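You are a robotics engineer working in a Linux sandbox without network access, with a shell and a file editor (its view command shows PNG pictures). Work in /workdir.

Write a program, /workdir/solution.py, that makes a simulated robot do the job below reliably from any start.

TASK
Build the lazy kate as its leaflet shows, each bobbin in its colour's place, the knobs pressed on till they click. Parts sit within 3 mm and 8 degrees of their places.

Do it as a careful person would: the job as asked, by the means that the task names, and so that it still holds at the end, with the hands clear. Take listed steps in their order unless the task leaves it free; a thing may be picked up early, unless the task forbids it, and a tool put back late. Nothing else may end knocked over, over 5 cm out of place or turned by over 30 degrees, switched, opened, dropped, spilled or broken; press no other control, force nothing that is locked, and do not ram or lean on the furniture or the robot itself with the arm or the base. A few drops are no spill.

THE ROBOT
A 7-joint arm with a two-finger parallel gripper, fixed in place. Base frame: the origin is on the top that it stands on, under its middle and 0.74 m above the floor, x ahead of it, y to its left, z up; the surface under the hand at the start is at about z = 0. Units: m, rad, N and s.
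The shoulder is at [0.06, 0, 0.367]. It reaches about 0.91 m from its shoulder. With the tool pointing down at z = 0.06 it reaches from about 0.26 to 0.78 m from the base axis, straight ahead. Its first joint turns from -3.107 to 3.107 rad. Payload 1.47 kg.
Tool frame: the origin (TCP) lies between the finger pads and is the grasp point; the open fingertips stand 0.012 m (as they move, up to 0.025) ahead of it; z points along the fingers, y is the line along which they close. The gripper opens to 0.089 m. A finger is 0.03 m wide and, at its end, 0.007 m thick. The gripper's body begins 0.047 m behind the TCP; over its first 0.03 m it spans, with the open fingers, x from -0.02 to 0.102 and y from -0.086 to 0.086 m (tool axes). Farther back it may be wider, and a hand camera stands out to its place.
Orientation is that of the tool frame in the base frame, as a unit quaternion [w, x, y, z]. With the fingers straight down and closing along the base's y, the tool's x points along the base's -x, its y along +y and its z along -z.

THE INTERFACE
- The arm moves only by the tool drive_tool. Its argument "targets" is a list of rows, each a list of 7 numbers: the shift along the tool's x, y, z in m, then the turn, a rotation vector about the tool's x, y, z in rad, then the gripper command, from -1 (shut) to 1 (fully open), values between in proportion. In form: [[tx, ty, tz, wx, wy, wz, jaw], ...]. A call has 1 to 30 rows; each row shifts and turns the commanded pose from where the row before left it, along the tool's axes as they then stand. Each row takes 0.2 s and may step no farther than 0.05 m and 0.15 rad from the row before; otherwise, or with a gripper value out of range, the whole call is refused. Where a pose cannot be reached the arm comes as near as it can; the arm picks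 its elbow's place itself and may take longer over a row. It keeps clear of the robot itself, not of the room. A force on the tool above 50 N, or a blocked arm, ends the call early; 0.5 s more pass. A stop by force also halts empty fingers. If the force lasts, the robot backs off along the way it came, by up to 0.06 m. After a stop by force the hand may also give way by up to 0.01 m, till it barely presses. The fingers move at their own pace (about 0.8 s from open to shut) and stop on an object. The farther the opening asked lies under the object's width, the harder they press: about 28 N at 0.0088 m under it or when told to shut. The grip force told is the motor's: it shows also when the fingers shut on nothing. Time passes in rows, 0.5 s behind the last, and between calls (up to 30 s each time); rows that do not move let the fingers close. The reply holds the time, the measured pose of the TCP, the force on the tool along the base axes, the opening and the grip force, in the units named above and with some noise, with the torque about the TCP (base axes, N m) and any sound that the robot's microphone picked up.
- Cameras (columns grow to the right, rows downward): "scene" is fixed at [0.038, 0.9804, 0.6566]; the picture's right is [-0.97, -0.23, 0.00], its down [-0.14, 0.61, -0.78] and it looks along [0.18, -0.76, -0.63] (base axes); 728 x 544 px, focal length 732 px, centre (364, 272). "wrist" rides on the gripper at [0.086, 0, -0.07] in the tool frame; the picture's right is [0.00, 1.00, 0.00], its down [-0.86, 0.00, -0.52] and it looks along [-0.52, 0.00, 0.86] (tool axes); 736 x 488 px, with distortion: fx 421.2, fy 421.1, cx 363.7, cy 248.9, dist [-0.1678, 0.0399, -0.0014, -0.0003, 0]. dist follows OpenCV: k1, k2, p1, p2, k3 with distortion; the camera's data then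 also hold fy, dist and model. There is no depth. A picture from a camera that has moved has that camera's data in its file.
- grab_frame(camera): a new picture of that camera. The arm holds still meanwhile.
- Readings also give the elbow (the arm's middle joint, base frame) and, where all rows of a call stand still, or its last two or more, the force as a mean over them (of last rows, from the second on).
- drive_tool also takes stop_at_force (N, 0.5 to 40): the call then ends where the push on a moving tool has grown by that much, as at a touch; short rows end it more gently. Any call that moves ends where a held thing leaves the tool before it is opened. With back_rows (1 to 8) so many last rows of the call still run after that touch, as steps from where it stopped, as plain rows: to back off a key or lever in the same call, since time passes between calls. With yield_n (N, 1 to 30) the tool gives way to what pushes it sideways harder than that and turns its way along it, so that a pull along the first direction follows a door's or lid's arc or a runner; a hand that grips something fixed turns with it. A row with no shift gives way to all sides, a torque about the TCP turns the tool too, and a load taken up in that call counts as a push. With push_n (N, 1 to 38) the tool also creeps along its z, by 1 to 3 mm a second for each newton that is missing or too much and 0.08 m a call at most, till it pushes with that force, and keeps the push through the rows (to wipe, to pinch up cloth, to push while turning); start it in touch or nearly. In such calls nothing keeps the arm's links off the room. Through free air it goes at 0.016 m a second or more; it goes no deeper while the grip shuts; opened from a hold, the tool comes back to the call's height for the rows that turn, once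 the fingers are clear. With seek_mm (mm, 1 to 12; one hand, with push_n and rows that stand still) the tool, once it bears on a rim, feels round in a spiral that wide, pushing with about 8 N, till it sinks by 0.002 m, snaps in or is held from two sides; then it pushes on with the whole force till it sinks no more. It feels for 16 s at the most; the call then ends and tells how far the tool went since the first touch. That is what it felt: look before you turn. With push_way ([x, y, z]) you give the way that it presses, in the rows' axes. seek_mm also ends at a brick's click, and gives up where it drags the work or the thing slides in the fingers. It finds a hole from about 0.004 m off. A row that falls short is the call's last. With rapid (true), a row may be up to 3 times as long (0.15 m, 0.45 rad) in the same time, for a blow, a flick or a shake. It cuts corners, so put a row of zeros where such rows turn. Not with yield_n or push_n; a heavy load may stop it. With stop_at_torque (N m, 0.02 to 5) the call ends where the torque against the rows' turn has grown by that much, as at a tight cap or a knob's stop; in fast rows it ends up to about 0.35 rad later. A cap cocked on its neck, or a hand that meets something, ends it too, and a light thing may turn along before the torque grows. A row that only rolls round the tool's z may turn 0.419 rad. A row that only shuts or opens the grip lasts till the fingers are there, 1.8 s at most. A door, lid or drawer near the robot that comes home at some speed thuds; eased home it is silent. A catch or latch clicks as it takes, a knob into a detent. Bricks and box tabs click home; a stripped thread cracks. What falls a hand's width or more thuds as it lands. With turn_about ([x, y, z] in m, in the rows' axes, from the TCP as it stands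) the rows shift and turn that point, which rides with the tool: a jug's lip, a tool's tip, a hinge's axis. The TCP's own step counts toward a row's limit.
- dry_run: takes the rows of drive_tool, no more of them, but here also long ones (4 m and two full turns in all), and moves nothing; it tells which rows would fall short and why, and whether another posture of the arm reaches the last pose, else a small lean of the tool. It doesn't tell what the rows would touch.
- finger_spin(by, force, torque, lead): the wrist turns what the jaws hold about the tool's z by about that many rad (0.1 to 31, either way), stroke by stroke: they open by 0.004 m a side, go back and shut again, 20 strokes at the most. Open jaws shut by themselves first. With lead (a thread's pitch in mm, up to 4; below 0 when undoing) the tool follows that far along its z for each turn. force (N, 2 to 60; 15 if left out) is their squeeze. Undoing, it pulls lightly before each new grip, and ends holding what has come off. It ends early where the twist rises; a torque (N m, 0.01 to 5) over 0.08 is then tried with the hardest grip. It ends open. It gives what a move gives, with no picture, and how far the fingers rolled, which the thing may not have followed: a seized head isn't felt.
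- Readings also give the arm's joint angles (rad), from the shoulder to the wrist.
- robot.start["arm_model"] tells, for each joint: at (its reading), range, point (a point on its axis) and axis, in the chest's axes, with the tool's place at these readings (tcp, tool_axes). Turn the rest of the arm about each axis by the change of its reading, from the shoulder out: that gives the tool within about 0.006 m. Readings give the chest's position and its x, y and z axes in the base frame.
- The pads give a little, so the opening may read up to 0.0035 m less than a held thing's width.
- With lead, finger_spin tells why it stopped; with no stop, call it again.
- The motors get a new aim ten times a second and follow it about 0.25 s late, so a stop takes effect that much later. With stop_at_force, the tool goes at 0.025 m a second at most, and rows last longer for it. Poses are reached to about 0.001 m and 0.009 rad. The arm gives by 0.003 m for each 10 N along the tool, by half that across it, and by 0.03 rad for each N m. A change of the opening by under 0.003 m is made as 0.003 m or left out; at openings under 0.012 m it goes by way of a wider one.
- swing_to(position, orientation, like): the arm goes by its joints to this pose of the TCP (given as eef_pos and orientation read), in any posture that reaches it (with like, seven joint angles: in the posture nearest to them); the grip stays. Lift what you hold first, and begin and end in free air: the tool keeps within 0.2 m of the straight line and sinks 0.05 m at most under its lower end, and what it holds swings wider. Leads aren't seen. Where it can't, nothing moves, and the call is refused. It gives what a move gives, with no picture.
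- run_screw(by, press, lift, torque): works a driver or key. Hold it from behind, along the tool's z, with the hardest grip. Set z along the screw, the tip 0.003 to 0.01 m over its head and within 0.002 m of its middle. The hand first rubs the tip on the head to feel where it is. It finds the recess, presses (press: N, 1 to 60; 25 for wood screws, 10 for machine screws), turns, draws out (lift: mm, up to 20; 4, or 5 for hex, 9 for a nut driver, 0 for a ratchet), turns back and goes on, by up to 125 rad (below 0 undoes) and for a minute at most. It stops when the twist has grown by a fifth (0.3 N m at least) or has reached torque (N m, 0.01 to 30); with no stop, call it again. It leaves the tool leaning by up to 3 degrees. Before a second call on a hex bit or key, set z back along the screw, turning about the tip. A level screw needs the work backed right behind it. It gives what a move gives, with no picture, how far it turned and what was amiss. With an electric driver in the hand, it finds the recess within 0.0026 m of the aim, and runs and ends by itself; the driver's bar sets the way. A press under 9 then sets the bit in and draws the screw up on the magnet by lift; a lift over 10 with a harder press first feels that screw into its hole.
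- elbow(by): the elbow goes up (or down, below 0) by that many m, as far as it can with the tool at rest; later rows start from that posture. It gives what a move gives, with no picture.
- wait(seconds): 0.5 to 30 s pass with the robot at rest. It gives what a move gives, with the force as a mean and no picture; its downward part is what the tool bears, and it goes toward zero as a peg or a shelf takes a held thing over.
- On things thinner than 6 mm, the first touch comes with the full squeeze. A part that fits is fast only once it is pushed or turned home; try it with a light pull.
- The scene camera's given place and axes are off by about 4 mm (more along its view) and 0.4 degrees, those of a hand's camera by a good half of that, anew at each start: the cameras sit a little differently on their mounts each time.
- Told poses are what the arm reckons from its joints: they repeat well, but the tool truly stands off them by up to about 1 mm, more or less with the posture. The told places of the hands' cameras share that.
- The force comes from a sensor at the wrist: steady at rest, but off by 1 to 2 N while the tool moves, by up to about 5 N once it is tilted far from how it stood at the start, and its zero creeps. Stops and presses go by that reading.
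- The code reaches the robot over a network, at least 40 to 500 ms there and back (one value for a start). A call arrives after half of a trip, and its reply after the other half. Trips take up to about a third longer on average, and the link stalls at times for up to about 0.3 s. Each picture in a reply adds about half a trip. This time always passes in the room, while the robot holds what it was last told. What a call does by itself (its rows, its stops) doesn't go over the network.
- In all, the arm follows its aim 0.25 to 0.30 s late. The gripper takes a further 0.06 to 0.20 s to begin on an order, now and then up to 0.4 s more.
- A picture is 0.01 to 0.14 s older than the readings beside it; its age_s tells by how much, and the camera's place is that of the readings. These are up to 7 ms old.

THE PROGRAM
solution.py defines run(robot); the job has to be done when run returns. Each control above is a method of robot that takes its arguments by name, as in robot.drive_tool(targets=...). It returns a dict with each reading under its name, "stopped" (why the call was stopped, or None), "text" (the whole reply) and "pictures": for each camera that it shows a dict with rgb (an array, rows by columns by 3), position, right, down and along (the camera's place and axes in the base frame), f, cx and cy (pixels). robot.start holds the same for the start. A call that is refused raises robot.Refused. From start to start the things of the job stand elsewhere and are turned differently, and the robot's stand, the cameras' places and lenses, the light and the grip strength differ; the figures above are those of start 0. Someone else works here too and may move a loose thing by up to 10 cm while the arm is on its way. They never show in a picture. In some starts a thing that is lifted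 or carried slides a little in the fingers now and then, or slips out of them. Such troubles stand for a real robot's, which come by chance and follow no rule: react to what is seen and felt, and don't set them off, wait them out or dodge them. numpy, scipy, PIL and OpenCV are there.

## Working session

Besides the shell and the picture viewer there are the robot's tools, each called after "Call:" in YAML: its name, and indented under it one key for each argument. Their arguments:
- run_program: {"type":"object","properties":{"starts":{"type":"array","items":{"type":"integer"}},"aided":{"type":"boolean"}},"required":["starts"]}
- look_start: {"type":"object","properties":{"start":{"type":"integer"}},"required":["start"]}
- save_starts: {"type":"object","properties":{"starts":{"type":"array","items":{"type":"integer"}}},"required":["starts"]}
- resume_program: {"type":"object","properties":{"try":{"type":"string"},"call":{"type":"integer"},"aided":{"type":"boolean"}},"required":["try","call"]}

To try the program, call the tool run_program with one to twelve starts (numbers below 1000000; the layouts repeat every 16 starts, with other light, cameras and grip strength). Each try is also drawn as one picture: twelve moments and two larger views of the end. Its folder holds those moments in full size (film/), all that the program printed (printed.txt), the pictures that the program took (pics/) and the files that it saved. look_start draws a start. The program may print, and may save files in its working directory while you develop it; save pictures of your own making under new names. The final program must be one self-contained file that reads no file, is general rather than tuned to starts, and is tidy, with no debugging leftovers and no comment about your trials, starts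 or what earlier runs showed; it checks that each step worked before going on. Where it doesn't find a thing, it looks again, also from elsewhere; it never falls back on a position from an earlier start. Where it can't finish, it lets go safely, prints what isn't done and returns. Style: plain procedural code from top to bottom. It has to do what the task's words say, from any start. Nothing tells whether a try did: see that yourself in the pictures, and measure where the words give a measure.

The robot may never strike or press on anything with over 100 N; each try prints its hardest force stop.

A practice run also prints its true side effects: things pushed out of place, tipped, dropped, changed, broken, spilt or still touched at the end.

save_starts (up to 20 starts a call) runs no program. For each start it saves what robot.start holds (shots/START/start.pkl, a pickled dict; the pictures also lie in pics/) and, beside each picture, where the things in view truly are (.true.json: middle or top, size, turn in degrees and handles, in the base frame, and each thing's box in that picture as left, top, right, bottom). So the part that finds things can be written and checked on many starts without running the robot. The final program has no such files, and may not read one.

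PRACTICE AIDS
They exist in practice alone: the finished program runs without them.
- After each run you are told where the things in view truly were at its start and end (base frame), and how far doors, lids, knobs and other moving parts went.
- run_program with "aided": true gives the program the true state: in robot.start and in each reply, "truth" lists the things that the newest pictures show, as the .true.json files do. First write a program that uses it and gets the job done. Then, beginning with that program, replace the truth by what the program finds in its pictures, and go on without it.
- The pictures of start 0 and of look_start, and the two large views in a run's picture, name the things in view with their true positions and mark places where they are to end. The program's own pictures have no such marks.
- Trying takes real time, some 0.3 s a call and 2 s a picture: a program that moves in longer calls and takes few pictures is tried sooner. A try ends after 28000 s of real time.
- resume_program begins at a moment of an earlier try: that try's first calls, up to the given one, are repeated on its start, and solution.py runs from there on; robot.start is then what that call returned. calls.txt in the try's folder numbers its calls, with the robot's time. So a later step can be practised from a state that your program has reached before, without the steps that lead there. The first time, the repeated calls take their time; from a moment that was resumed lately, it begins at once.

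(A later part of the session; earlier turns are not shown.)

```bash
cd /workdir; cat src/c_vision.py src/d_find.py
```

```text
# ---------------------------------------------------------------- pictures

def make_shot(picture, pose, opening):
    """A picture of the hand camera with all that is needed to measure in it."""
    u, _, vt = np.linalg.svd(np.array([picture["right"], picture["down"], picture["along"]], float).T)
    told = frame(picture["position"], u @ vt)
    arm.camera_places.append(inv(pose) @ told)
    places = np.array(arm.camera_places)
    on_tool = frame(np.median(places[:, :3, 3], axis=0), Rotation.from_matrix(places[:, :3, :3]).mean().as_matrix())
    image = cv2.GaussianBlur(picture["rgb"].astype(np.float32), (0, 0), 0.6)
    shot = dict(image=image, told=told, tool=told @ inv(on_tool), dist=np.array(picture["dist"], float),
                focus=np.array([picture["f"], picture["fy"]]), centre=np.array([picture["cx"], picture["cy"]]))
    shot["load"] = solids_of([dict(arm.held, pose=shot["tool"] @ arm.hold)]) if arm.held else []
    shot["clear"] = np.ones(image.shape[:2], np.uint8)
    for solid in posed(fingers(opening), shot["tool"]):
        corners = project(shot, skin([solid], 0.02))
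        cv2.fillConvexPoly(shot["clear"], cv2.convexHull(corners.astype(np.int32)), 0)
    shot["clear"] = cv2.erode(shot["clear"], np.ones((5, 5), np.uint8), borderValue=0)
    shot["edges"] = edge_field(image) * shot["clear"]
    return shot


def snap():
    picture = arm.robot.grab_frame(camera="wrist")["pictures"]["wrist"]
    return make_shot(picture, arm.pose, arm.opening)


def edge_field(image):
    """Per pixel a complex number: its angle twice that of the edge's normal, its size near 1 on a clear edge."""
    logs = np.log(image + 25)
    slope = cv2.Sobel(logs, cv2.CV_32F, 1, 0) + 1j * cv2.Sobel(logs, cv2.CV_32F, 0, 1)
    square, power = (slope ** 2).sum(2), (np.abs(slope) ** 2).sum(2)
    real, imag, power = (cv2.GaussianBlur(part.astype(np.float32), (0, 0), 0.8) for part in (square.real, square.imag, power))
    return (real + 1j * imag) / (power + 0.06)


def camera_of(shot, mount=None):
    """The camera's true frame: the told one, corrected by how the camera sits on its mount."""
    mount = arm.mount if mount is None else mount
    return shot["told"] @ frame(mount[:3], turn(mount[3:]))


def project(shot, points, mount=None):
    local = carry(inv(camera_of(shot, mount)), points)
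    depth = np.maximum(local[..., 2], 1e-3)
    x, y = np.clip(local[..., 0] / depth, -1.6, 1.6), np.clip(local[..., 1] / depth, -1.6, 1.6)
    k1, k2, p1, p2, k3 = shot["dist"]
    r2 = x * x + y * y
    gain = 1 + r2 * (k1 + r2 * (k2 + r2 * k3))
    bent = np.stack([x * gain + 2 * p1 * x * y + p2 * (r2 + 2 * x * x),
                     y * gain + 2 * p2 * x * y + p1 * (r2 + 2 * y * y)], -1)
    return bent * shot["focus"] + shot["centre"]


def nearest(layer, pixels):
    """A layer's values at the pixels; beyond the picture, those of its border."""
    columns = np.clip((pixels[..., 0] + 0.5).astype(int), 0, layer.shape[1] - 1)
    rows = np.clip((pixels[..., 1] + 0.5).astype(int), 0, layer.shape[0] - 1)
    return layer[rows, columns]


def sample(image, pixels):
    pixels = pixels.astype(np.float32)
    return cv2.remap(image, pixels[..., 0], pixels[..., 1], cv2.INTER_CUBIC, borderMode=cv2.BORDER_REPLICATE)


def outline(kind, pose, shot, others=()):
    """The points of a thing's outline that face the camera, and their normals in the picture."""
    solids, eye = posed(SHAPES[kind], pose), camera_of(shot)[:3, 3]
    points, ways = (np.vstack(parts) for parts in zip(*[edge_points(solid, eye) for solid in solids]))
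    shown = ~hidden(points, eye, solids + list(others) + shot["load"])
    points, ways = points[shown], ways[shown]
    along = project(shot, points + 1e-4 * ways) - project(shot, points)
    return points, along[:, ::-1] * [-1, 1] / np.maximum(norm(along, axis=1), 1e-9)[:, None]


def find_edges(shot, pixels, normals, reach):
    """Where the strongest step of colour lies along each normal, and how strong it is."""
    steps = np.arange(-reach - 1, reach + 1.01, 0.5)
    line = pixels[:, None] + steps[:, None] * normals[:, None]
    across = (normals[:, ::-1] * [-1, 1])[:, None]
    profile = sum(sample(shot["image"], line + offset * across) for offset in (-0.8, 0, 0.8)) / 3
    slope, steps = norm(profile[:, 2:] - profile[:, :-2], axis=2), steps[1:-1]
    rows = np.arange(len(pixels))
    best = np.argmax((slope * np.exp(-0.5 * (steps / reach) ** 2))[:, 1:-1], axis=1) + 1
    before, peak, after = slope[rows, best - 1], slope[rows, best], slope[rows, best + 1]
    offset = steps[best] + 0.25 * np.clip((before - after) / np.minimum(before - 2 * peak + after, -1e-6), -1, 1)
    return pixels + offset[:, None] * normals, peak * (peak >= np.maximum(before, after))


def fit(kind, pose, shots, play, about=None, others=(), reaches=(5, 3, 2, 2), mount_play=(0,) * 6):
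    """Refine a pose till the thing's outline lies on the pictures' edges.

    play gives how far it may be off along and round the axes of the frame about (0: not at all), and
    mount_play the same for the camera on its mount, which is then corrected too.
    """
    about = pose if about is None else about
    play = np.r_[play, mount_play].astype(float)
    free, first_mount = np.flatnonzero(play), arm.mount

    def unpack(values):
        change = np.zeros(12)
        change[free] = values * play[free]
        return about @ frame(change[:3], turn(change[3:6])) @ inv(about) @ pose, first_mount + change[6:]

    def misfit(values, seen, softness):
        moved, mount = unpack(values)
        errors = [values]
        for shot, local, edges, normals, weights in seen:
            off = ((project(shot, carry(moved, local), mount) - edges) * normals).sum(1) / softness
            errors.append(weights * softness * np.sign(off) * np.sqrt(np.log1p(off ** 2)))
        return np.concatenate(errors)

    values = np.zeros(len(free))
    for reach in reaches:
        moved, arm.mount = unpack(values)
        seen = []
        for shot in shots:
            points, normals = outline(kind, moved, shot, others)
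            shown = nearest(shot["clear"], project(shot, points)) > 0
            if shown.any():
                edges, strength = find_edges(shot, project(shot, points[shown]), normals[shown], reach)
                seen.append((shot, carry(inv(moved), points[shown]), edges, normals[shown], np.clip((strength - 3) / 15, 0, 1)))
        values = least_squares(misfit, values, args=(seen, reach / 4), diff_step=None, max_nfev=15).x
    moved, arm.mount = unpack(values)
    return moved


def match(kind, pose, shots, shifts=np.zeros((1, 3)), others=()):
    """For each shift of the pose: how well the thing's outline agrees with the pictures' edges, up to 1."""
    total, count, wanted = np.zeros(len(shifts)), np.zeros(len(shifts)), 0
    for shot in shots:
        points, normals = outline(kind, pose, shot, others)
        pixels = project(shot, points + shifts[:, None])
        total += (nearest(shot["edges"], pixels) * (normals[:, 0] - 1j * normals[:, 1]) ** 2).real.sum(1)
        count += nearest(shot["clear"], pixels).sum(1)
        wanted = max(wanted, len(points))
    return total / np.maximum(count, max(0.6 * wanted, 20))


def level_grid(reach, step):
    ticks = np.arange(-int(reach / step), int(reach / step) + 1) * step
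    return np.array([[x, y, 0.0] for x in ticks for y in ticks])


def scan_flat(kind, height, shots, yaws, count):
    """The best places, anywhere on the table, of a large thing's flat outline at a known height."""
    cell, corner, size = 0.002, np.array([-0.25, -0.7]), (800, 640)
    rows, columns = np.indices(size)
    ground = np.dstack([corner[0] + cell * columns, corner[1] + cell * rows, np.full(size, height)])
    field, seen = np.zeros(size, complex), np.zeros(size)
    for shot in shots:
        pixels = project(shot, ground)
        clear = cv2.erode(nearest(shot["clear"], pixels), np.ones((5, 5), np.uint8))
        field += edge_field(np.maximum(sample(shot["image"], pixels), 0)) * clear
        seen += clear
    field /= np.maximum(seen, 1)
    best, best_yaw, half = np.full(size, -1.0), np.zeros(size), 90
    for yaw in yaws:
        pattern = np.zeros((2 * half + 1, 2 * half + 1), complex)
        solids = [solid for solid in posed(SHAPES[kind], standing(0, 0, 0, yaw)) if solid["edges"]]
        for solid in solids:
            points, ways = edge_points(solid, Z)
            at = np.rint(points[:, :2] / cell).astype(int) + half
            np.add.at(pattern, (at[:, 1], at[:, 0]), -(ways[:, 0] + 1j * ways[:, 1]) ** 2 / len(points) / len(solids))
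        score = sum(cv2.filter2D(part(field).astype(np.float32), -1, part(pattern).astype(np.float32),
                                 borderType=cv2.BORDER_CONSTANT) for part in (np.real, np.imag))
        best_yaw[score > best] = yaw
        best = np.maximum(best, score)
    found = []
    for _ in range(count):
        row, column = np.unravel_index(best.argmax(), size)
        found.append((best[row, column], standing(*ground[row, column, :2], 0, best_yaw[row, column])))
        best[np.hypot(rows - row, columns - column) * cell < 0.1] = -1
    return found


# ---------------------------------------------------------------- looking

SIGHT = turn(Y * 6 * DEG) @ CAMERA_LOOK      # a ray that passes well clear of the fingers
FAR, MIDDLING, NEAR = 0.44, 0.33, 0.2        # distances from which things are found and measured
FLAT_PLAY = (0.01, 0.01, 0, 0, 0, 0.1)
MOUNT_PLAY = (0.004, 0.004, 0.004, 0.006, 0.006, 0.006)
GOOD_MATCH = {"base": 0.6, "tray": 0.68, "leaflet": 0.8, "bobbin": 0.5, "disc": 0.6, "knob": 0.6, "rod": 0.42,
              "guide": 0.4, "filled rack": 0.36, "filled holder": 0.36}


def look_at(point, distance, twist=0, tilt=0, lowest=0.0):
    """Take a picture of a point from the place nearest to the wanted one that is free and within reach."""
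    points, solids = load_skin(arm.opening), surroundings(arm.held)
    changes = product(range(-120, 121, 20), range(-50, 51, 10), (0, 0.04, 0.08, 0.14, 0.2))
    for more_twist, more_tilt, farther in sorted(changes, key=lambda c: abs(c[0]) / 2 + abs(c[1]) + 400 * c[2]):
        axes = hand_axes(azimuth_of(point) + np.pi - (twist + more_twist) * DEG, (tilt + more_tilt) * DEG)
        eye = point - axes @ SIGHT * (distance + farther)
        pose = frame(eye - axes @ CAMERA_PLACE, axes)
        if (pose[2, 3] > lowest and to_polar(pose)[1] > 0.2 and strain(pose) < 1.8 and is_free(pose, points, solids, 0.025)
                and clearance(carry(pose, points), COLUMNS) > 0.025 and not hidden(point[None], eye, PLATE + COLUMNS)[0]):
            with suppress(Trouble):
                travel(pose)
            break
    return snap()


def look_round(point, distance, twists, tilt=0, lowest=0.0):
    """Pictures of a point from several sides, the nearest side first."""
    twists = twists if to_polar(arm.aim)[3] < 0 else twists[::-1]
    return [look_at(point, distance, twist, tilt, lowest) for twist in twists]


def sweep(radius, azimuths):
    """Pictures of the table from high above, on an arc round the robot."""
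    shots = []
    for azimuth in np.array(azimuths) * DEG:
        place = SHOULDER + radius * np.array([np.cos(azimuth), np.sin(azimuth)])
        with suppress(Trouble):
            travel(frame([*place, 0.45], hand_axes(azimuth + np.pi, -15 * DEG)))
        shots.append(snap())
    return shots


def search(kind, poses, shots, centre, reach, step, count):
    """The best places within reach of the centre for a thing in one of the poses, resting on what is there."""
    tile, found = 21 * step, []
    screens = solids_of(all_of("leaflet")) + PLATE + COLUMNS
    for corner in level_grid(reach + tile / 2, tile):
        places = level_grid(tile / 2, step) + corner + [centre[0], centre[1], 0]
        places[:, 2] = ground(places)
        places = places[~np.all([hidden(places + Z * 0.01, camera_of(shot)[:3, 3], screens) for shot in shots], axis=0)]
        for pose in poses if len(places) and norm(corner) < reach + tile / 2 else ():
            scores = match(kind, shifted(pose, places.mean(0)), shots, places - places.mean(0))
            for _ in range(2):
                best = scores.argmax()
                found.append((scores[best], shifted(pose, places[best]), places[best]))
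                scores[norm(places - places[best], axis=1) < 0.015] = -1
    kept = []
    for _, pose, place in sorted(found, key=lambda entry: -entry[0]):
        if len(kept) < count and all(norm(place - other) > max(0.012, HEIGHT.get(kind, 0) / 4) for _, other in kept):
            kept.append((pose, place))
    return [pose for pose, _ in kept]


def best_fit(kind, poses, shots, reaches=(10, 6, 3, 2)):
    """Of some rough places of a large thing the one that fits best, refined; None if none fits well."""
    poses = [fit(kind, pose, shots, FLAT_PLAY, reaches=reaches) for pose in poses]
    scores = [match(kind, pose, shots)[0] for pose in poses]
    return poses[np.argmax(scores)] if max(scores, default=0) > GOOD_MATCH[kind] else None


def middle_of(thing):
    return carry(thing["pose"], Z * HEIGHT[thing["kind"]] / 2)


def is_taken(kind, pose):
    """Whether a part in this pose would be inside the table, a known thing or the robot."""
    axis = carry(pose, np.linspace(0.2, 0.8, 7)[:, None] * Z * HEIGHT[kind])
    return np.any(axis[:, 2] < ground(axis)) or clearance(axis, surroundings() + COLUMNS) < 0.001


def colour_at(points, shots, solids=()):
    """The middle colour of those points that the pictures show; None if they show too few."""
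    colours = [np.zeros((0, 3))]
    for shot in shots:
        pixels = project(shot, points)
        shown = (nearest(shot["clear"], pixels) > 0) & ~hidden(points, camera_of(shot)[:3, 3], solids)
        colours.append(nearest(shot["image"], pixels[shown]))
    colours = np.vstack(colours)
    return np.median(colours, axis=0) if len(colours) >= 12 else None


def hue_of(colour):
    return colour / colour.sum()


def yarn_colour(pose, shots):
    angles, heights = np.meshgrid(np.linspace(0, 2 * np.pi, 24, endpoint=False), np.linspace(0.025, 0.07, 6))
    points = np.column_stack([0.027 * np.cos(angles.ravel()), 0.027 * np.sin(angles.ravel()), heights.ravel()])
    return colour_at(carry(pose, points), shots, posed(SHAPES["bobbin"], pose) + solids_of(all_of("bobbin")))


# ---------------------------------------------------------------- the survey

def find_base():
    """Find the base from high above, and learn from it how the camera sits on its mount."""
    for radius, azimuths in ((0.42, (55, 20, -15, -50)), (0.55, (-75, -45, -15, 15, 45, 75)), (0.39, (100, 60, 0, -60, -100))):
        shots = sweep(radius, azimuths)
        score, pose = scan_flat("base", BASE_TOP, shots, np.arange(0, 360, 3) * DEG, 1)[0]
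        if score > 0.33:
            world.base_shots = look_round(carry(pose, Z * BASE_TOP), FAR, (-80, 0, 80), -10, HIGH)
            poses = [fit("base", pose @ standing(0, 0, 0, yaw), world.base_shots, FLAT_PLAY, reaches=(10, 6, 3))
                     for yaw in (0, np.pi)]
            pose = max(poses, key=lambda pose: match("base", pose, world.base_shots)[0])
            pose = fit("base", pose, world.base_shots + shots, FLAT_PLAY, reaches=(8, 5, 3, 2), mount_play=MOUNT_PLAY)
            if match("base", pose, world.base_shots)[0] > GOOD_MATCH["base"]:
                world.base, world.overview = add_thing("base", pose), shots
                return
            arm.mount = np.zeros(6)
    raise Trouble("the base was not found")


def read_leaflet():
    """Find the leaflet and read the bobbins' colours, left to right, in its picture of the finished kate."""
    base = world.base["pose"]
    centre, shots = carry(base, [0, 0.19, 0.05]), list(world.base_shots)
    for reach, spread, twist in ((0.1, 24, 0), (0.2, 45, 40), (0.45, 90, -40)):
        shots.append(look_at(centre, FAR, twist, -45, HIGH))
        poses = [standing(0, 0, 0, yaw_of(base) + angle * DEG) for angle in range(-spread, spread + 1, 3)]
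        views = shots + world.overview * (twist != 0)
        pose = best_fit("leaflet", search("leaflet", poses, views, centre, reach, 0.005, 3), views)
        if pose is not None:
            colours = [colour_at(carry(pose @ SHEET, level_grid(0.003, 0.001) + [x, y, 0]), views)
                       for x, y in LEAFLET_BOBBINS]
            if all(colour is not None for colour in colours):
                add_thing("leaflet", pose)
                return colours
            centre = carry(pose @ SHEET, [*LEAFLET_BOBBINS[1], 0])
    raise Trouble("the leaflet was not found")


def find_tray(side):
    """Find the tray beside one end of the base, and give it with pictures of it from several sides."""
    shots = []
    for x, y in ((0.32, 0), (0.45, 0.1), (0.4, -0.15)):
        shots += look_round(carry(world.base["pose"], [side * x, y, 0]), FAR, (-40, 40), -20, HIGH)
        poses = [pose for _, pose in scan_flat("tray", TRAY_RIM, shots, np.arange(0, 180, 3) * DEG, 3)
                 if all(norm(pose[:3, 3] - tray["pose"][:3, 3]) > 0.2 for tray in all_of("tray"))]
        pose = best_fit("tray", poses, shots, (6, 4, 2))
        if pose is not None:
            return add_thing("tray", pose), shots + look_round(carry(pose, Z * 0.04), MIDDLING, (-70, 0, 70), 0, 0.22)
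    raise Trouble("a tray was not found")


def find_holders(tray, shots):
    """Add the rack with the rods or the holder with the guide, if it stands in this tray."""
    poses = [standing(0, 0, 0, yaw_of(tray["pose"]) + yaw) for yaw in (0, np.pi / 2)]
    for kind, holder in HOLDERS.items():
        if not all_of(kind):
            whole = "filled " + holder
            pose = best_fit(whole, search(whole, poses, shots, tray["pose"][:3, 3], 0.13, 0.002, 3), shots, (3, 2))
            if pose is not None:
                add_thing(holder, pose)
                for slot in SLOTS[holder]:
                    add_thing(kind, pose @ slot)


def add_part(kind, pose, shots):
    colour = yarn_colour(pose, shots) if kind == "bobbin" else 0
    if colour is not None:
        add_thing(kind, pose)["colour"] = colour


def find_parts(kind, shots, centre):
    """Add the parts of a kind that are still wanted and that the pictures show standing round the centre."""
    found = []
    for pose in search(kind, [np.eye(4)], shots, centre, 0.25, 0.002, 8) if is_missing(kind) else ():
        if not is_taken(kind, pose):
            pose = fit(kind, pose, shots, (0.003, 0.003, 0, 0, 0, 0), reaches=(3, 2))
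            found.append((match(kind, pose, shots, others=solids_of(all_of("bobbin")))[0], pose))
    log("candidates", kind, [f"{score:.2f}" for score, _ in found])
    for score, pose in sorted(found, key=lambda entry: -entry[0]):
        if score > GOOD_MATCH[kind] and is_missing(kind) and not is_taken(kind, pose):
            add_part(kind, pose, shots)


def calibrate():
    """Learn more exactly, from close views of the base, how the camera sits on its mount."""
    top = carry(world.base["pose"], [0, 0, BASE_TOP])
    shots = look_round(top, NEAR, (-110, -55, 0, 55, 110)) + [look_at(top, NEAR, 20, -25)]
    world.base["pose"] = fit("base", world.base["pose"], shots + world.base_shots, FLAT_PLAY,
                             reaches=(8, 5, 3, 2, 2), mount_play=MOUNT_PLAY)
    if match("base", world.base["pose"], shots)[0] < GOOD_MATCH["base"]:
        raise Trouble("the base is not where it was")
```

```bash
cd /workdir; cat src/d_stray.py src/e_plan.py
```

```text
# ---------------------------------------------------------------- finding things anew

# How a loose part can rest: the height of its middle, its axis's angle from upright and its roll about that axis.
RESTS = {"rod": [(0.0066, 93, 0)], "disc": [(0.004, 0, 0), (0.013, 25, 0)], "bobbin": [(0.05, 0, 0), (0.029, 90, 0)],
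         "knob": [(0.0125, 0, 0), (0.012, 90, 0), (0.011, 180, 0)],
         "guide": [(0.058, 0, 0), (0.008, 90, 90), (0.01, 88, 0)]}
NEARBY, LEVEL_PLAY = level_grid(0.012, 0.001), (0.003, 0.003, 0, 0, 0, 0.015)


def resting_poses(kind, rest, count):
    """A part resting so above the origin, turned in count ways if that makes a difference."""
    height, pitch, roll = rest
    pose = frame(Z * height, turn(Y * pitch * DEG) @ turn(Z * roll * DEG)) @ frame(-Z * HEIGHT[kind] / 2)
    count = count if pitch % 180 else 16 if kind == "guide" else 1
    return [standing(0, 0, 0, yaw) @ pose for yaw in np.linspace(0, 2 * np.pi, count, endpoint=False)]


def blocking(thing):
    """The solids that may hide a thing."""
    return solids_of(other for other in world.things if other is not thing and other is not arm.held
                     and norm(other["pose"][:3, 3] - thing["pose"][:3, 3]) < 0.25)


def locate(thing, shots, shifts=NEARBY, play=LEVEL_PLAY):
    """A thing's pose, measured anew near where it is believed to be; None if it is not seen there."""
    kind, others = thing["kind"], blocking(thing)
    pose = shifted(thing["pose"], shifts[match(kind, thing["pose"], shots, shifts, others).argmax()])
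    pose = fit(kind, pose, shots, play, frame(pose[:3, 3]), others)
    score = match(kind, pose, shots, others=others)[0]
    log("locate", kind, score, (pose - thing["pose"])[:3, 3] * 1000)
    return pose if score > GOOD_MATCH[kind] else None


def sight(part, shots, shifts=NEARBY, play=LEVEL_PLAY):
    """Like locate, but with a closer look from several sides before the part is taken to be gone."""
    pose = locate(part, shots, shifts, play) if shots else None
    if pose is None:
        pose = locate(part, look_round(middle_of(part), NEAR, (-60, 10, 80)), shifts, play)
    return pose


def move_along(support, pose):
    """Give the base or a tray a new pose, and take along what stands on it."""
    back, half = inv(support["pose"]), SUPPORTS[support["kind"]][0]
    for thing in world.things:
        if np.all(np.abs((back @ thing["pose"])[:2, 3]) < half):
            thing["pose"] = pose @ back @ thing["pose"]


def follow(support):
    """Measure the base or a tray anew, searching for it if it has been moved. Gives the pictures of it."""
    kind, top = support["kind"], BASE_TOP if support is world.base else TRAY_RIM
    for _ in range(2):
        shots = look_round(carry(support["pose"], Z * 0.04), MIDDLING, (-70, 0, 70), 0, 0.22)
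        pose = locate(support, shots, level_grid(0.004, 0.001))
        if pose is not None:
            move_along(support, pose)
            return shots
        shots += look_round(support["pose"][:3, 3], FAR, (-50, 50), -10, HIGH)
        found = scan_flat(kind, top, shots, yaw_of(support["pose"]) + np.arange(-87, 90, 3) * DEG, 4)
        pose = best_fit(kind, [pose for _, pose in found if norm((pose - support["pose"])[:3, 3]) < 0.16], shots)
        if pose is not None:
            move_along(support, pose)
    raise Trouble(f"the {kind} was not found again")


def unexplained(shot):
    """The picture without the edges of the fingers and of the things that are known."""
    eye, keep = camera_of(shot)[:3, 3], cv2.erode(shot["clear"], np.ones((7, 7), np.uint8))
    solids = [solid for thing in world.things for solid in posed(SHAPES[thing["kind"]], thing["pose"])]
    for solid in solids:
        points, ways = edge_points(dict(solid, edges="top foot sides" if solid["half"][2] else "top"), eye)
        shown = ~hidden(points, eye, solids) & ((points - eye) @ shot["told"][:3, 2] > 0.05)
        ways *= max(solid["half"].max() / 22, 0.0013)
        strokes = np.stack([project(shot, points - ways), project(shot, points + ways)], axis=1)
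        cv2.polylines(keep, np.rint(strokes[shown]).astype(np.int32), False, 0, 4)
    return dict(shot, edges=shot["edges"] * keep)


def lean(kind, pose, shots, eye):
    """Refine a pose that looks right from the eye, letting the part lie higher and lean on something."""
    random = np.random.default_rng(0)
    for scale in (1, 0.6, 0.35, 0.2):
        middle = middle_of(dict(kind=kind, pose=pose))
        ray = (eye - middle) / (eye - middle)[2]
        shifts = scale * random.normal(size=(300, 5)) @ np.vstack([0.002 * np.eye(3), 0.015 * ray, 0.005 * pose[:3, 2]])
        turns = scale * random.normal(size=(50, 3)) * (0.17, 0.17, 0.07)
        shifts[0] = turns[0] = 0
        tries = [swivelled(pose, middle, vector) for vector in turns]
        scores = np.array([match(kind, tried, shots, shifts) for tried in tries])
        row, column = np.unravel_index(scores.argmax(), scores.shape)
        pose = shifted(tries[row], shifts[column])
    return fit(kind, pose, shots, (0.002, 0.002, 0.002, 0.05, 0.05, 0.05), frame(middle), reaches=(3, 2))


def strays(kind, shots, centre, reach, step, count):
    """Scores and poses, the best first, of an unknown part that stands, lies or leans near the centre."""
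    shots, found = [unexplained(shot) for shot in shots], []
    for rest, shot in product(RESTS[kind], shots):
        poses = resting_poses(kind, rest, max(int(2.4 * HEIGHT[kind] / step), 12))
        for pose in search(kind, poses, [shot], centre, reach, step, count):
            middle = middle_of(dict(kind=kind, pose=pose))
            flat = fit(kind, pose, shots, LEVEL_PLAY, frame(middle), reaches=(3, 2))
            leaning = lean(kind, pose, shots, camera_of(shot)[:3, 3])
            middle = middle_of(dict(kind=kind, pose=leaning))
            reverse = fit(kind, swivelled(leaning, middle, leaning[:3, 0] * np.pi), shots, LEVEL_PLAY, frame(middle), reaches=(3, 2))
            for handicap, pose in ((0, flat), (0.05, leaning), (0.06, reverse)):
                if not is_taken(kind, pose) and (pose[2, 2] > -0.3 or kind == "knob"):
                    found.append((match(kind, pose, shots, others=blocking(dict(pose=pose)))[0] - handicap, pose))
    return sorted(found, key=lambda entry: -entry[0])


def hunt(kind):
    """Look for the missing parts of a kind: where one was last seen, then farther and farther from there."""
    start = world.last_seen.get(kind, world.base["pose"][:3, 3]) * [1, 1, 0]
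    centres = [np.r_[SHOULDER, 0] + turn(Z * azimuth * DEG) @ X * radius
               for radius, step in ((0.3, 50), (0.56, 28)) for azimuth in range(-100, 101, step)]
    for centre in [start] + sorted(centres, key=lambda centre: norm(centre - start)):
        if not is_missing(kind):
            return
        examined = []
        for score, rough in strays(kind, look_round(centre, FAR, (-60, 10, 80), 0, 0.22), centre, 0.22, 0.003, 2):
            place = middle_of(dict(kind=kind, pose=rough))
            if is_missing(kind) and score > 0.35 and len(examined) < 4 and all(norm(place - other) > 0.025 for other in examined):
                examined.append(place)
                shots = look_round(place, NEAR + HEIGHT[kind] / 3, (-70, 0, 70))
                found = strays(kind, shots, place, 0.02, 0.0016, 1)
                log("stray", kind, score, place * 1000, [f"{s:.2f}/{np.arccos(min(p[2, 2], 1)) / DEG:.0f}" for s, p in found[:6]])
                if found and found[0][0] > STRAY_MATCH[kind]:
                    add_part(kind, found[0][1], shots)
    if is_missing(kind):
        raise Trouble(f"a {kind} was not found")


STRAY_MATCH = {"bobbin": 0.42, "disc": 0.5, "knob": 0.5, "rod": 0.45, "guide": 0.42}


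# ---------------------------------------------------------------- choosing a grip

# Grips, the best first: the height on the part's axis that the pads take, how far behind the fingertips that lies,
# and the hand's turn about the part. Across the guide's ring the pads have to stay below it.
GRIPS = {"rod": [(0.12, 0.02, 0), (0.09, 0.003, 0), (0.067, 0.004, 0), (0.05, 0.004, 0), (0.135, 0.004, 0), (0.005, 0.005, 0)],
         "disc": [(0.007, 0.0055, 0), (0.007, 0.003, 0)],
         "bobbin": [(0.09, 0.018, 0), (0.06, 0.014, 0)],
         "knob": [(0.018, 0.015, 0), (0.018, 0.01, 0), (0.018, 0.005, 0), (0.012, 0.001, 0), (0.007, 0.001, 0)],
         "guide": [(0.079, 0.018, 90), (0.08, 0.016, 0), (0.09, 0.008, 0), (0.07, 0.005, 90), (0.07, 0.005, 0)]}
TILTS = [0] + [side * tilt for tilt in (5, 10, 15, 20, 30, 38, 45, 52, 60, 90, 120, 128, 135, 142, 150) for side in (-1, 1)]
ASIDES = (0, -0.006, 0.006, -0.011, 0.011)       # how far from the pads' middle the part may sit
# Ways to touch a thing with the shut fingers: their tilt, and how far from their ends' middle it is touched.
TOUCHES = [(0, 0), (0, -0.011), (0, 0.011)] + [(side * tilt, side * 0.014) for tilt in (8, 16, 30, 45) for side in (-1, 1)]
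# How far short of its seat a part may be let go, to slide the rest: the palm cannot follow a disc down its rod.
SHORT = {"rod": (0,), "disc": (0.066,), "bobbin": (0,), "knob": (0,), "guide": (0, 0.006, 0.012)}
RELEASE_GAP = 0.004
NO_PLAN = (np.inf, None, None, None)


def hold_for(kind, height, depth, spin, tilt, aside):
    """The part's pose in the tool's frame for a grip."""
    axes = hand_axes(spin * DEG, tilt * DEG)
    return inv(frame(Z * height - axes @ [aside, 0, fingertip(WIDTH[kind]) - depth], axes))


def spins_of(kind):
    """The turns about its own axis that make no difference to a part."""
    return [standing(0, 0, 0, angle * DEG) for angle in range(0, 360, 180 if kind == "guide" else 15)]


def reach_cost(tool):
    """How awkward it is for the arm to bring the tool straight down to this pose and up again."""
    if tool[2, 2] > -0.48 or any(norm(tool - barred) < 0.05 for barred in world.barred):
        return np.inf
    return max(strain(tool), strain(shifted(tool, Z * 0.06)))


def crowding(part, pose, hold, gap, solids):
    """How tight it is for the hand, opened by the gap, to come straight down to a part in this pose."""
    tool, width = pose @ inv(hold), WIDTH[part["kind"]]
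    closing, points = carry(tool, pads_skin(width, gap)), carry(tool, hand_skin(width + 2 * gap))
    low = np.vstack([closing, points[points[:, 2] < max(BASE_TOP, points[:, 2].min()) + 0.001]])
    if (low[:, 2] - ground(low)).min() < 0.0008 or not is_forearm_free(tool, solids):
        return np.inf
    own, room = solids_of([dict(part, pose=pose)]), 2 * clearance(closing, solids, 0.0055)
    for rise in (0, 0.015, 0.04, 0.08):
        room = min(clearance(points + Z * rise, solids + COLUMNS, room), 6 * clearance(points + Z * rise, own, 0.002))
        if room < 0.002:
            return np.inf
    return ((0.011 - room) / 0.0045) ** 2


def cheapest(part, options, limit=np.inf):
    """Of options (extra cost, the part's pose, hold, gap) the best under the limit, with its whole cost in front."""
    best, around = NO_PLAN, (surroundings(part), surroundings(part, world.base))
    ranked = [(extra + reach_cost(pose @ inv(hold)), pose, hold, gap) for extra, pose, hold, gap in options]
    for cost, pose, hold, gap in sorted(ranked, key=first):
        if cost < min(best[0], limit):
            over_base = ground((pose @ inv(hold))[None, :3, 3])[0] == BASE_TOP
            best = min(best, (cost + crowding(part, pose, hold, gap, around[int(over_base)]), pose, hold, gap), key=first)
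    return best


def plan_placing(part, hold, seat, shorts=(0,), limit=np.inf):
    """The best way to bring a part, held so, to a seat: the cost, and the part's pose where it is let go."""
    return cheapest(part, [(rank / 2, shifted(seat @ spin, Z * short), hold, RELEASE_GAP)
                           for spin, (rank, short) in product(spins_of(part["kind"]), enumerate(shorts))], limit)[:2]


def plan_grip(part, start, goals, shorts=(0,)):
    """The best way to take a part from the start pose to one of the goals, each given with a cost of its own.

    Gives the whole cost, the hold, the fingers' gap and the goal.
    """
    kind, best = part["kind"], NO_PLAN
    options = [(rank / 2 + abs(tilt) / 8 + abs(aside) * 120, (*grip, tilt, aside))
               for (rank, grip), tilt, aside in product(enumerate(GRIPS[kind]), TILTS, ASIDES)]
    for cost, grip in sorted(options):
        if goals and cost + goals[0][0] + 0.3 < best[0]:
            hold = hold_for(kind, *grip)
            taking, _, taken, gap = cheapest(part, [(cost + extra, start, hold @ spin, gap) for spin in spins_of(kind)
                                                    for gap, extra in ((0.009, 0), (0.004, 0.6))], best[0] - goals[0][0])
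            for extra, goal in goals:
                if taking + extra < best[0]:
                    placing = plan_placing(part, hold, goal, shorts, best[0] - taking - extra)[0]
                    best = min(best, (taking + extra + placing, taken, gap, goal), key=first)
    return best


def open_places(part):
    """Places on the trays and on the table between the known things, the most open and the handiest first."""
    solids, grid = surroundings(part), level_grid(0.7, 0.025)
    amid = np.vstack([skin(solids_of(all_of("tray") + all_of("leaflet")), 0.3)[:, :2], SHOULDER])
    amid = cv2.convexHull(amid.astype(np.float32))
    places = [place for place in grid + np.outer(ground(grid), Z) if place[2] < BASE_TOP
              and 0.25 < norm(place[:2] - SHOULDER) < 0.6 and cv2.pointPolygonTest(amid, tuple(place[:2]), True) > 0.03]
    places.sort(key=lambda place: abs(norm(place[:2] - SHOULDER) - 0.42) / 25 - clearance(place[None] + Z * 0.1, solids, 0.1))
    kept = []
    for place in places:
        if len(kept) < 10 and all(norm(place - other) > 0.06 for other in kept) and clearance(place[None], solids) > 0.025:
            kept.append(place)
    return kept


def free_spots(part, pitch):
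    """Poses, with their costs, in which a part can rest in the open with its axis so many degrees from upright."""
    kind, solids, spots = part["kind"], surroundings(part), []
    for (rank, place), rest, yaw in product(enumerate(open_places(part)), RESTS[kind], (180, -125, 125, 0)):
        spot = standing(*place, azimuth_of(place) + yaw * DEG) @ resting_poses(kind, rest, 1)[0]
        points = skin(posed(SHAPES[kind], spot))
        wanted = abs(rest[1] - pitch) < 5 and (pitch or yaw == 180 or kind == "guide")
        if wanted and np.ptp(ground(points)) == 0 and clearance(points + Z * 0.008, solids) > 0.007:
            spots.append((rank / 4, spot))
    return spots


def plan_touch(part, way=np.zeros(3)):
    """The cost and the tool's pose for setting the shut fingertips on a part's top and going this way from there."""
    points, middle = skin(solids_of([part]), 0.003), middle_of(part)[:2]
    top = np.r_[middle, points[norm(points[:, :2] - middle, axis=1) < 0.008, 2].max()]
    solids, best = surroundings(part), (np.inf, None)
    for (tilt, aside), heading in product(TOUCHES, range(0, 360, 15)):
        axes = hand_axes(heading * DEG, tilt * DEG)
        tool = frame(top - axes @ [aside, 0, fingertip(0)], axes)
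        cost = reach_cost(tool) + abs(tilt) / 8 + abs(aside) * 100
        if cost < best[0] and is_forearm_free(tool, solids):
            hand = carry(tool, hand_skin(0))
            room = min(clearance(hand + shift, solids + COLUMNS, 0.01) for shift in (Z * 0.001, Z * 0.02, way))
            if room > 0.001 and hand[:, 2].min() > top[2] - 0.002:
                best = min(best, (cost + (0.01 - room) * 800, tool), key=first)
    return best


def plan_drag(part):
    """The cost, the tool's pose and the way for sliding a part away from what is round it and towards the open."""
    points, solids, places = skin(solids_of([part]), 0.004) + Z * 0.001, surroundings(part), open_places(part)
    ways = [turn(Z * angle * DEG) @ X * 0.03 for angle in range(0, 360, 15)]
    ways.sort(key=lambda way: norm(places - middle_of(part) - way, axis=1).min() / 3
              - sum(clearance(points + way * share, solids, 0.02) for share in (0.2, 0.6, 1)))
    return min(((cost + rank, tool, way) for rank, way in enumerate(ways[:8]) for cost, tool in [plan_touch(part, way)]), key=first)
```

```bash
cd /workdir; cat src/f_handle.py src/g_job.py; cat dev/debug.py dev/slipper.py
```

```text
# ---------------------------------------------------------------- handling

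def centred(hold):
    """The hold with the part midway between the pads, wherever the parts held so far were seen to sit."""
    return shifted(hold, Y * (np.median(arm.middles or 0) - hold[1, 3]))


def measure_hold(shots):
    """Measure how the part sits in the fingers: as it was taken, unless it has plainly slid or swivelled since."""
    kind, pads = arm.held["kind"], frame([0, 0, fingertip(arm.opening) - 0.012])
    views = [dict(shot, told=inv(shot["tool"]) @ shot["told"], load=[]) for shot in shots]
    holds, shifts = [arm.taken], level_grid(0.004, 0.0005) * [1, 0.5, 0]
    for angles, play in (([0], (0.001, 0.0004, 0.0005, 0.004, 0.008, 0)), (range(-20, 21), (0.002, 0.0004, 0.002, 0.004, 0.02, 0))):
        tries = [pads @ frame(axes=turn(Y * angle * DEG)) @ inv(pads) @ holds[-1] for angle in angles]
        scores = np.array([match(kind, hold, views, shifts) - 4 * norm(shifts, axis=1) - abs(angle) / 200
                           for hold, angle in zip(tries, angles)])
        row, column = np.unravel_index(scores.argmax(), scores.shape)
        holds.append(fit(kind, shifted(tries[row], shifts[column]), views, play, pads, reaches=(3, 2, 2)))
        shifts = level_grid(0.014, 0.001)[:, [0, 2, 1]]
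    kept, slid = holds[1:]
    log("hold", *[f"{match(kind, hold, views)[0]:.2f} {np.round((hold - arm.taken)[:3, 3] * 1000, 1)} "
                  f"{turn_vector(hold[:3, :3] @ arm.taken[:3, :3].T)[1] / DEG:.1f}" for hold in (kept, slid)])
    hold = slid if match(kind, slid, views)[0] > match(kind, kept, views)[0] + 0.08 else kept
    arm.middles.append(hold[1, 3])
    arm.hold = centred(hold)


def hover_over(tool, part):
    """The tool pose raised till the fingertips are clear above the part."""
    top = skin(solids_of([part]))[:, 2].max()
    return shifted(tool, Z * (top + 0.022 - carry(tool, hand_skin(WIDTH[part["kind"]]))[:, 2].min()))


def lower(depth, pace, touch):
    """Go straight down by the depth. Tells whether that went without a touch."""
    return drive([shifted(arm.aim, -Z * depth)], pace, touch=touch)


def take(part, hold, gap):
    """Pick a part up with the given hold, after a last look at it."""
    kind = part["kind"]
    order_jaws(WIDTH[kind] + 2 * gap)
    travel(hover_over(part["pose"] @ inv(hold), part))
    pose = locate(part, [snap()])
    if pose is None:
        world.barred.append(part["pose"] @ inv(hold))
        raise Trouble(f"a {kind} is not where it was")
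    part["pose"], tool = pose, pose @ inv(hold)
    drive([hover_over(tool, part)])
    if not drive([tool], 0.005, touch=6) and norm(arm.pose[:3, 3] - tool[:3, 3]) > 0.002:
        world.barred.append(tool)
        raise Trouble(f"the hand met something on its way to a {kind}")
    settle(tool, Z * fingertip(WIDTH[kind]))
    arm.hold = arm.taken = centred(inv(arm.pose) @ pose)
    set_jaws(0)
    if abs(arm.opening - WIDTH[kind]) > 0.007:
        set_jaws(WIDTH[kind] + 2 * gap)
        raise Trouble(f"the fingers missed a {kind}")
    arm.held, arm.mishaps = part, 0
    part.pop("dropped", None)
    drive([shifted(arm.aim, Z * 0.035)], 0.01)


def let_go(pose):
    """Open the fingers a little, leaving the part in this pose, and lift them clear of it."""
    part, arm.held = arm.held, None
    top = dict(part, pose=arm.pose @ arm.hold)
    part["pose"] = pose
    set_jaws(WIDTH[part["kind"]] + 2 * RELEASE_GAP)
    drive([hover_over(arm.aim, top)], 0.015)


def set_down(spot):
    """Stand or lay the held part on a free spot."""
    _, pose = plan_placing(arm.held, arm.hold, spot)
    if pose is None:
        raise Trouble(f"a {arm.held['kind']} cannot be set down in this grip")
    travel(shifted(pose, Z * 0.035) @ inv(arm.hold))
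    if lower(0.02, 0.005, 4):
        lower(0.03, 0.002, 2)
    let_go(pose)


def unload():
    """Lower whatever is in the fingers, as it is, onto the most open place, and leave it there."""
    part, place = arm.held, open_places(arm.held)[0]
    over = from_polar([azimuth_of(place), norm(place[:2] - SHOULDER), 0.2, *to_polar(arm.aim)[3:]])
    foot = carry(over, arm.hold[:3, 3])
    travel(shifted(over, (place - foot) * [1, 1, 0]))
    lower(0.19, 0.004, 3)
    if part:
        part["pose"], arm.held = standing(*place, yaw_of(arm.pose @ arm.hold)), None
    set_jaws(arm.opening + 0.016)
    drive([shifted(arm.aim, Z * 0.12)], 0.015)


def touch_top(part, tool):
    """Bring the shut fingertips down on a part's top, where it is to be felt with the tool in this pose."""
    if tool is None:
        raise Trouble(f"the fingers cannot get at a {part['kind']}")
    order_jaws(0)
    travel(shifted(tool, Z * 0.02))
    if lower(0.035, 0.003, 3):
        raise Trouble(f"a {part['kind']} was not felt in its place")


def press(part, forces):
    """Press on a part's top, harder each time, till it clicks."""
    touch_top(part, plan_touch(part)[1])
    for force in forces:
        if not arm.clicked:
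            lower(0.028, 0.001, force)
            log("pressed", force, arm.clicked, (carry(arm.pose, Z * fingertip(0)) - part["pose"][:3, 3]) * 1000, arm.force)
    drive([shifted(arm.aim, Z * 0.03)], 0.01)


def draw_out(part):
    """Slide a part that cannot be gripped where it lies into the open, with the fingertips on its top."""
    _, tool, way = plan_drag(part)
    touch_top(part, tool)
    drive([shifted(arm.aim, way)], 0.003, push_n=5, push_way=(-Z @ tool[:3, :3]).tolist())
    drive([shifted(arm.aim, Z * 0.05)], 0.01)
    part["pose"] = shifted(part["pose"], way)


# ---------------------------------------------------------------- putting parts in their places

RIM_GIVE = 0.0008     # how far a foot that misses seems to sink into the rim


def next_probe(misses):
    """The most promising offset from where the mate seems to be, given the offsets that missed it."""
    offsets = level_grid(0.006, 0.00025)
    belief = (1 + (norm(offsets, axis=1) / 0.0011) ** 2) ** -2
    for miss in misses:
        belief *= 1 - 0.9 * np.exp(-(norm(offsets - miss, axis=1) / 0.0008) ** 4)
    return offsets[cv2.GaussianBlur(belief.reshape(2 * [int(len(belief) ** 0.5)]), (0, 0), 1.5).argmax()]


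def feel_in(entry, bite, tries):
    """Lower the held part's foot through the entry pose by the bite, trying round about where it meets the rim."""
    misses, above = [], 0.02
    for _ in range(tries):
        log("  aim", next_probe(misses) * 1000)
        settle(shifted(entry, next_probe(misses) + Z * above) @ inv(arm.hold), arm.hold[:3, 3])
        through = lower(above + bite, 0.002, 3)
        offset = (arm.pose @ arm.hold)[:3, 3] - entry[:3, 3]
        log("probe", through, offset * 1000)
        if through or offset[2] < -0.7 * bite:
            return True
        misses.append(offset * [1, 1, 0])
        above = 0.004
        drive([shifted(arm.aim, Z * (above - min(offset[2], 0)))])
        if abs(offset[2] + RIM_GIVE) > 0.002:
            ray = arm.hold[:3, 3] - CAMERA_PLACE
            arm.hold = shifted(arm.hold, -ray * (offset[2] + RIM_GIVE) / min(arm.pose[2, :3] @ ray, -0.5 * norm(ray)))
            misses = []
    return False


def seat_of(step):
    kind, place = step
    return world.base["pose"] @ frame([*(SOCKET if kind == "guide" else HOLES[place]), SEAT_HEIGHT[kind]])


def aim_at(step):
    """Bring the held part over its place and measure both. Gives its seat, its entry and how far short it stops."""
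    kind, place = step
    _, pose = plan_placing(arm.held, arm.hold, seat_of(step), SHORT[kind])
    if pose is None:
        raise Trouble(f"a {kind} cannot be brought to its place in this grip")
    spin = inv(seat_of(step)) @ pose
    short, spin = round(spin[2, 3], 4), frame(axes=spin[:3, :3])
    rise = (BASE_TOP if kind in HOLDERS else SEAT_HEIGHT["rod"] + HEIGHT["rod"]) - SEAT_HEIGHT[kind]
    tool, shots = shifted(pose, Z * (rise - short + 0.025)) @ inv(arm.hold), []
    for side in (-1, 1):
        travel(shifted(tool, (tool[:3, :3] @ [-0.025, side * 0.05, 0]) * [1, 1, 0]))
        shots.append(snap())
    measure_hold(shots)
    base = locate(world.base, shots, level_grid(0.004, 0.001), (0.002, 0.002, 0, 0, 0, 0.01))
    if base is None:
        follow(world.base)
    else:
        move_along(world.base, base)
    seat = seat_of(step) @ spin
    entry = shifted(seat, Z * rise)
    if kind not in HOLDERS:
        rod = locate(world.built["rod", place], shots, np.zeros((1, 3)), (0.0005, 0.0005, 0.0005, 0.02, 0.02, 0))
        if rod is not None:
            entry[:2, 3] = carry(rod, Z * HEIGHT["rod"])[:2]
    return seat, entry, short


def put(step):
    """Put the held part in its place. It is let go only when it is felt to have gone in."""
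    part, (kind, place) = arm.held, step
    for tries in (4, 10, 14):
        seat, entry, short = aim_at(step)
        travel(shifted(entry, Z * 0.024) @ inv(arm.hold))
        if feel_in(entry, min(entry[2, 3] - seat[2, 3] - (short or 0.003), 0.018), tries):
            rest = (arm.pose @ arm.hold)[2, 3] - seat[2, 3] - (short or -0.012)
            if rest > 0.001:
                lower(rest, 0.004, 7)
            above = (arm.pose @ arm.hold)[2, 3] - seat[2, 3]
            log("down", ((arm.pose @ arm.hold)[:3, 3] - seat[:3, 3]) * 1000)
            if above < short + 0.008:
                let_go(seat)
                world.built[step] = part
                if kind == "disc":
                    drive([hover_over(arm.aim, world.built["rod", place])], 0.015)
                return
        drive([shifted(entry, Z * 0.024) @ inv(arm.hold)], 0.01)
    raise Trouble(f"a {kind} did not go in")


# ---------------------------------------------------------------- the job

STEPS = [(kind, place) for kind in ("rod", "disc", "bobbin", "knob") for place in range(3)] + [("guide", 0)]
PLACE_NAMES = ("left", "middle", "right")
UP_AND_DOWN, SEAT_PLAY = np.outer(np.arange(-3, 16), Z) / 1000, (0.0005, 0.0005, 0.003, 0, 0, 0)
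SEATED = 0.0022      # the most that a part may be seen to stand above its seat


def begin(robot):
    arm.robot, arm.held, arm.jaw, arm.clicked, arm.mishaps = robot, None, 1.0, False, 0
    arm.camera_places, arm.middles = [], []
    world.things, world.barred, world.last_seen = [], [], {}
    world.surveyed, world.built, world.done = False, {}, set()
    note(robot.start)
    arm.aim = arm.pose
    arm.model = {name: np.array(values) for name, values in robot.start["arm_model"].items()}
    arm.model.update(tool=arm.pose, point=arm.model["point"] + robot.start["chest position"])


def survey():
    """Find the base, the leaflet, the trays and the parts."""
    drive([shifted(arm.aim, Z * max(0.44 - arm.aim[2, 3], 0))])
    world.things, arm.mount = [], np.zeros(6)
    find_base()
    world.colours = read_leaflet()
    for side in (-1, 1):
        tray, shots = find_tray(side)
        find_holders(tray, shots)
        for kind in ("bobbin", "disc", "knob"):
            find_parts(kind, shots, tray["pose"][:3, 3])
    for tray in all_of("tray"):
        if is_missing("rod") or is_missing("guide"):
            find_holders(tray, look_round(carry(tray["pose"], Z * 0.04), MIDDLING, (-100, -35, 35, 100), 10, 0.22))
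    calibrate()
    world.surveyed = True


def loose(kind):
    return [part for part in all_of(kind) if not any(part is other for other in [arm.held, *world.built.values()])]


def verify(part, shots):
    """Measure a loose part anew, or strike it out if it is gone."""
    pose = sight(part, shots)
    if pose is None:
        forget(part)
    else:
        part["pose"] = pose


def review(step):
    """After a mishap: get the hand clear, give up a grip that has failed twice, and look what has moved."""
    rise_clear()
    arm.mishaps += 1
    if arm.jaw == -1 and arm.opening > 0.003 and (not arm.held or arm.mishaps > 1):
        unload()
    for part in loose(step[0]):
        if "dropped" in part and norm((part["dropped"] - seat_of(step))[:2, 3]) < 0.006:
            part["pose"], world.built[step] = seat_of(step), part
    shots = [shot for support in [world.base] + all_of("tray") for shot in follow(support)]
    for kind in PARTS:
        for part in loose(kind):
            verify(part, [shot for shot in shots if norm((shot["told"] - part["pose"])[:2, 3]) < 0.4])


def choose(step):
    """The part for a step: of the bobbins the one of the place's colour, of the others the one most in the open."""
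    kind, place = step
    for wanted in PARTS:
        hunt(wanted)
    if kind == "bobbin":
        hues = [hue_of(colour) for colour in world.colours[place:]]
        return min(permutations(loose(kind)),
                   key=lambda order: sum(norm(hue_of(part["colour"]) - hue) for part, hue in zip(order, hues)))[0]
    return min(loose(kind), key=lambda part: plan_direct(part, part["pose"], step)[0])


def plan_direct(part, start, step):
    """The plan for bringing a part to its place in one grip. Only a rod, which cannot stand, goes there from lying."""
    goals = [(0, seat_of(step))] if start[2, 2] > 0.7 or part["kind"] == "rod" else []
    return plan_grip(part, start, goals, SHORT[part["kind"]])


def plan_staging(part, step):
    """The plan for bringing a part to a free spot from where it can go on: standing if may be, or else lying."""
    upright = free_spots(part, 0)
    plan, lying = plan_grip(part, part["pose"], upright), free_spots(part, 90)
    while plan[1] is None and lying:
        plan = plan_grip(part, part["pose"], lying)
        spot = plan[3]
        if spot is None:
            break
        if plan_direct(part, spot, step)[1] is None and plan_grip(part, spot, upright)[1] is None:
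            plan, lying = NO_PLAN, [entry for entry in lying if entry[1] is not spot]
    return plan


def fetch(step):
    """Take the part for a step. One that lies badly for it is first stood up, laid anew or drawn into the open."""
    for _ in range(8):
        part = choose(step)
        cost, hold, gap, _ = plan_direct(part, part["pose"], step)
        log("plan", cost)
        if hold is not None:
            return take(part, hold, gap)
        cost, hold, gap, spot = plan_staging(part, step)
        log("stage", cost)
        if hold is None:
            draw_out(part)
        else:
            take(part, hold, gap)
            set_down(spot)
        verify(part, [snap()])
    raise Trouble(f"no grip on a {step[0]} was found")


def height_in_place(step, shots):
    """How far above its seat the step's part is seen to stand."""
    part = world.built[step]
    pose = sight(part, shots, UP_AND_DOWN, SEAT_PLAY)
    if pose is None:
        del world.built[step]
        world.done.discard(step)
        forget(part)
        raise Trouble(f"a {step[0]} is not in its place")
    return pose[2, 3] - part["pose"][2, 3]


def do_step(step):
    """Put a part in its place, see that it is there, and press it home if it needs that."""
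    kind = step[0]
    if step not in world.built:
        if not arm.held:
            fetch(step)
        arm.clicked = False
        put(step)
    height = height_in_place(step, [snap()])
    if kind == "knob" and not arm.clicked:
        press(world.built[step], (20, 30, 40))
        if not arm.clicked:
            raise Trouble("a knob did not click")
    elif kind != "knob" and height > SEATED:
        if kind in HOLDERS:
            press(world.built[step], (12,))
        if height_in_place(step, []) > SEATED:
            raise Trouble(f"a {kind} did not go all the way down")
    world.done.add(step)


def inspect():
    """Look at the finished kate from two sides."""
    shots = look_round(carry(world.base["pose"], Z * 0.08), MIDDLING, (-50, 50), -15, 0.25)
    for step in STEPS:
        if step[0] in ("bobbin", "knob", "guide"):
            height_in_place(step, shots)


def run(robot):
    begin(robot)
    step, troubles = STEPS[0], []
    while not troubles or troubles.count(troubles[-1]) < 4 and len(troubles) < 20:
        try:
            if world.surveyed:
                review(step)
            else:
                survey()
            for step in STEPS:
                if step not in world.done:
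                    log("STEP", step)
                    do_step(step)
            inspect()
            break
        except Trouble as trouble:
            print(f"Trouble: {trouble}.")
            log("TROUBLE", trouble)
            troubles.append((step, str(trouble)))
    with suppress(Trouble):
        if arm.held:
            rise_clear()
            unload()
    with suppress(Trouble):
        rise_clear()
    undone = [kind if kind == "guide" else f"{PLACE_NAMES[place]} {kind}" for kind, place in STEPS if (kind, place) not in world.done]
    print(f"Not done: {', '.join(undone)}." if undone else "The lazy kate is built.")


# ---- debugging hooks (never part of the final program)
import pickle as _pickle, time as _time
_LOG = open('log.txt', 'w'); _CALLS = [0]; _SHOTS = []
def _fmt(v):
    if isinstance(v, np.ndarray): return str(np.round(v, 2).tolist())
    if isinstance(v, (float, np.floating)): return f'{v:.2f}'
    if isinstance(v, list): return '[' + ' '.join(map(_fmt, v)) + ']'
    return str(v).replace('\n', ' ')
def log(*a):
    print(f"[{_CALLS[0]} {getattr(arm,'reading',{}).get('time_s',0):.0f}s]", *map(_fmt, a), file=_LOG, flush=True)
class _Spy:
    def __init__(s, r): s.r = r; s.start = r.start; s.Refused = r.Refused
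    def __getattr__(s, n):
        def call(**k):
            r = getattr(s.r, n)(**k)
            _CALLS[0] += 1
            if r.get('truth'): arm.truth = r['truth']
            odd = {a: b for a, b in r.items() if a not in _KNOWN and 'as much as was asked' not in str(b)}
            if odd: log('  !', n, odd)
            return r
        return call
_KNOWN = {'stopped','taken','stops so far','text','time_s','eef_pos','orientation','force','torque','gripper_width','grip_force','joint angles','elbow','chest position','chest axes','truth','pictures',"joints allow a turn about the tool's z of",'mean force'}
_begin = begin
def begin(robot): _begin(_Spy(robot))
_snap = snap
def snap():
    s = _snap(); s['call'] = _CALLS[0]
    _SHOTS.append(dict(call=_CALLS[0], opening=arm.opening, mount=arm.mount, held=arm.held and arm.held['kind'], hold=getattr(arm, 'hold', None),
                       things=[dict(t) for t in world.things], pose=arm.pose, truth=getattr(arm, 'truth', None)))
    _pickle.dump(_SHOTS, open('shots.pkl', 'wb'))
    return s
_survey = survey
def survey():
    _survey(); log('mount', arm.mount * 1000)
    for t in world.things: log('  ', t['kind'], t['pose'][:3, 3] * 1000, yaw_of(t['pose']) / DEG)
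_run = run
def run(robot):
    try: _run(robot)
    except Exception:
        import traceback; log('CRASH', traceback.format_exc()[-900:]); print('CRASH')


_aim_at = aim_at; _DROPPED = set(); _RNG = []
def aim_at(step):
    if not _RNG:
        _RNG.append(np.random.default_rng(int(abs(arm.model['tool'][0, 3]) * 1e6)))
        _RNG.append({(k, int(_RNG[0].integers(3)) if k != 'guide' else 0) for k in _KINDS})
    rng = _RNG[0]; kind = step[0]
    if step in _RNG[1] and step not in _DROPPED:
        _DROPPED.add(step)
        _, pose = plan_placing(arm.held, arm.hold, seat_of(step), SHORT[kind])
        rise = (BASE_TOP if kind in HOLDERS else .166) - pose[2, 3]
        st = route(shifted(pose, Z * (rise + .025)) @ inv(arm.hold), load_skin(arm.opening), surroundings(arm.held))
        rows, poses = rows_along(st, .04); k = int(rng.integers(1, max(len(rows) * 4 // 5, 2)))
        drive(poses[:k]); rows, poses = rows_along(poses[k:k + 3] or poses[-1:], .04)
        rows += [[0] * 7 for _ in range(3)]
        for r in rows: r[6] = float(np.clip(2 * (WIDTH[kind] + .012) / .089 - 1, -1, 1))
        at = arm.pose @ arm.hold
        note(arm.robot.drive_tool(targets=rows)); arm.aim = poses[-1]; take_up_slack(.002)
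        log('SLIPPER', step, at[:3, 3] * 1000)
        drive([arm.aim], rest=6)
    return _aim_at(step)
_hunt = hunt
def hunt(kind):
    if is_missing(kind):
        log('HUNT', kind, world.last_seen.get(kind), [(t['centre'], t['tilt']) for t in getattr(arm, 'truth', []) if t['name'].endswith(kind)])
    _hunt(kind)
_KINDS = ('rod', 'disc', 'bobbin', 'knob', 'guide')
```

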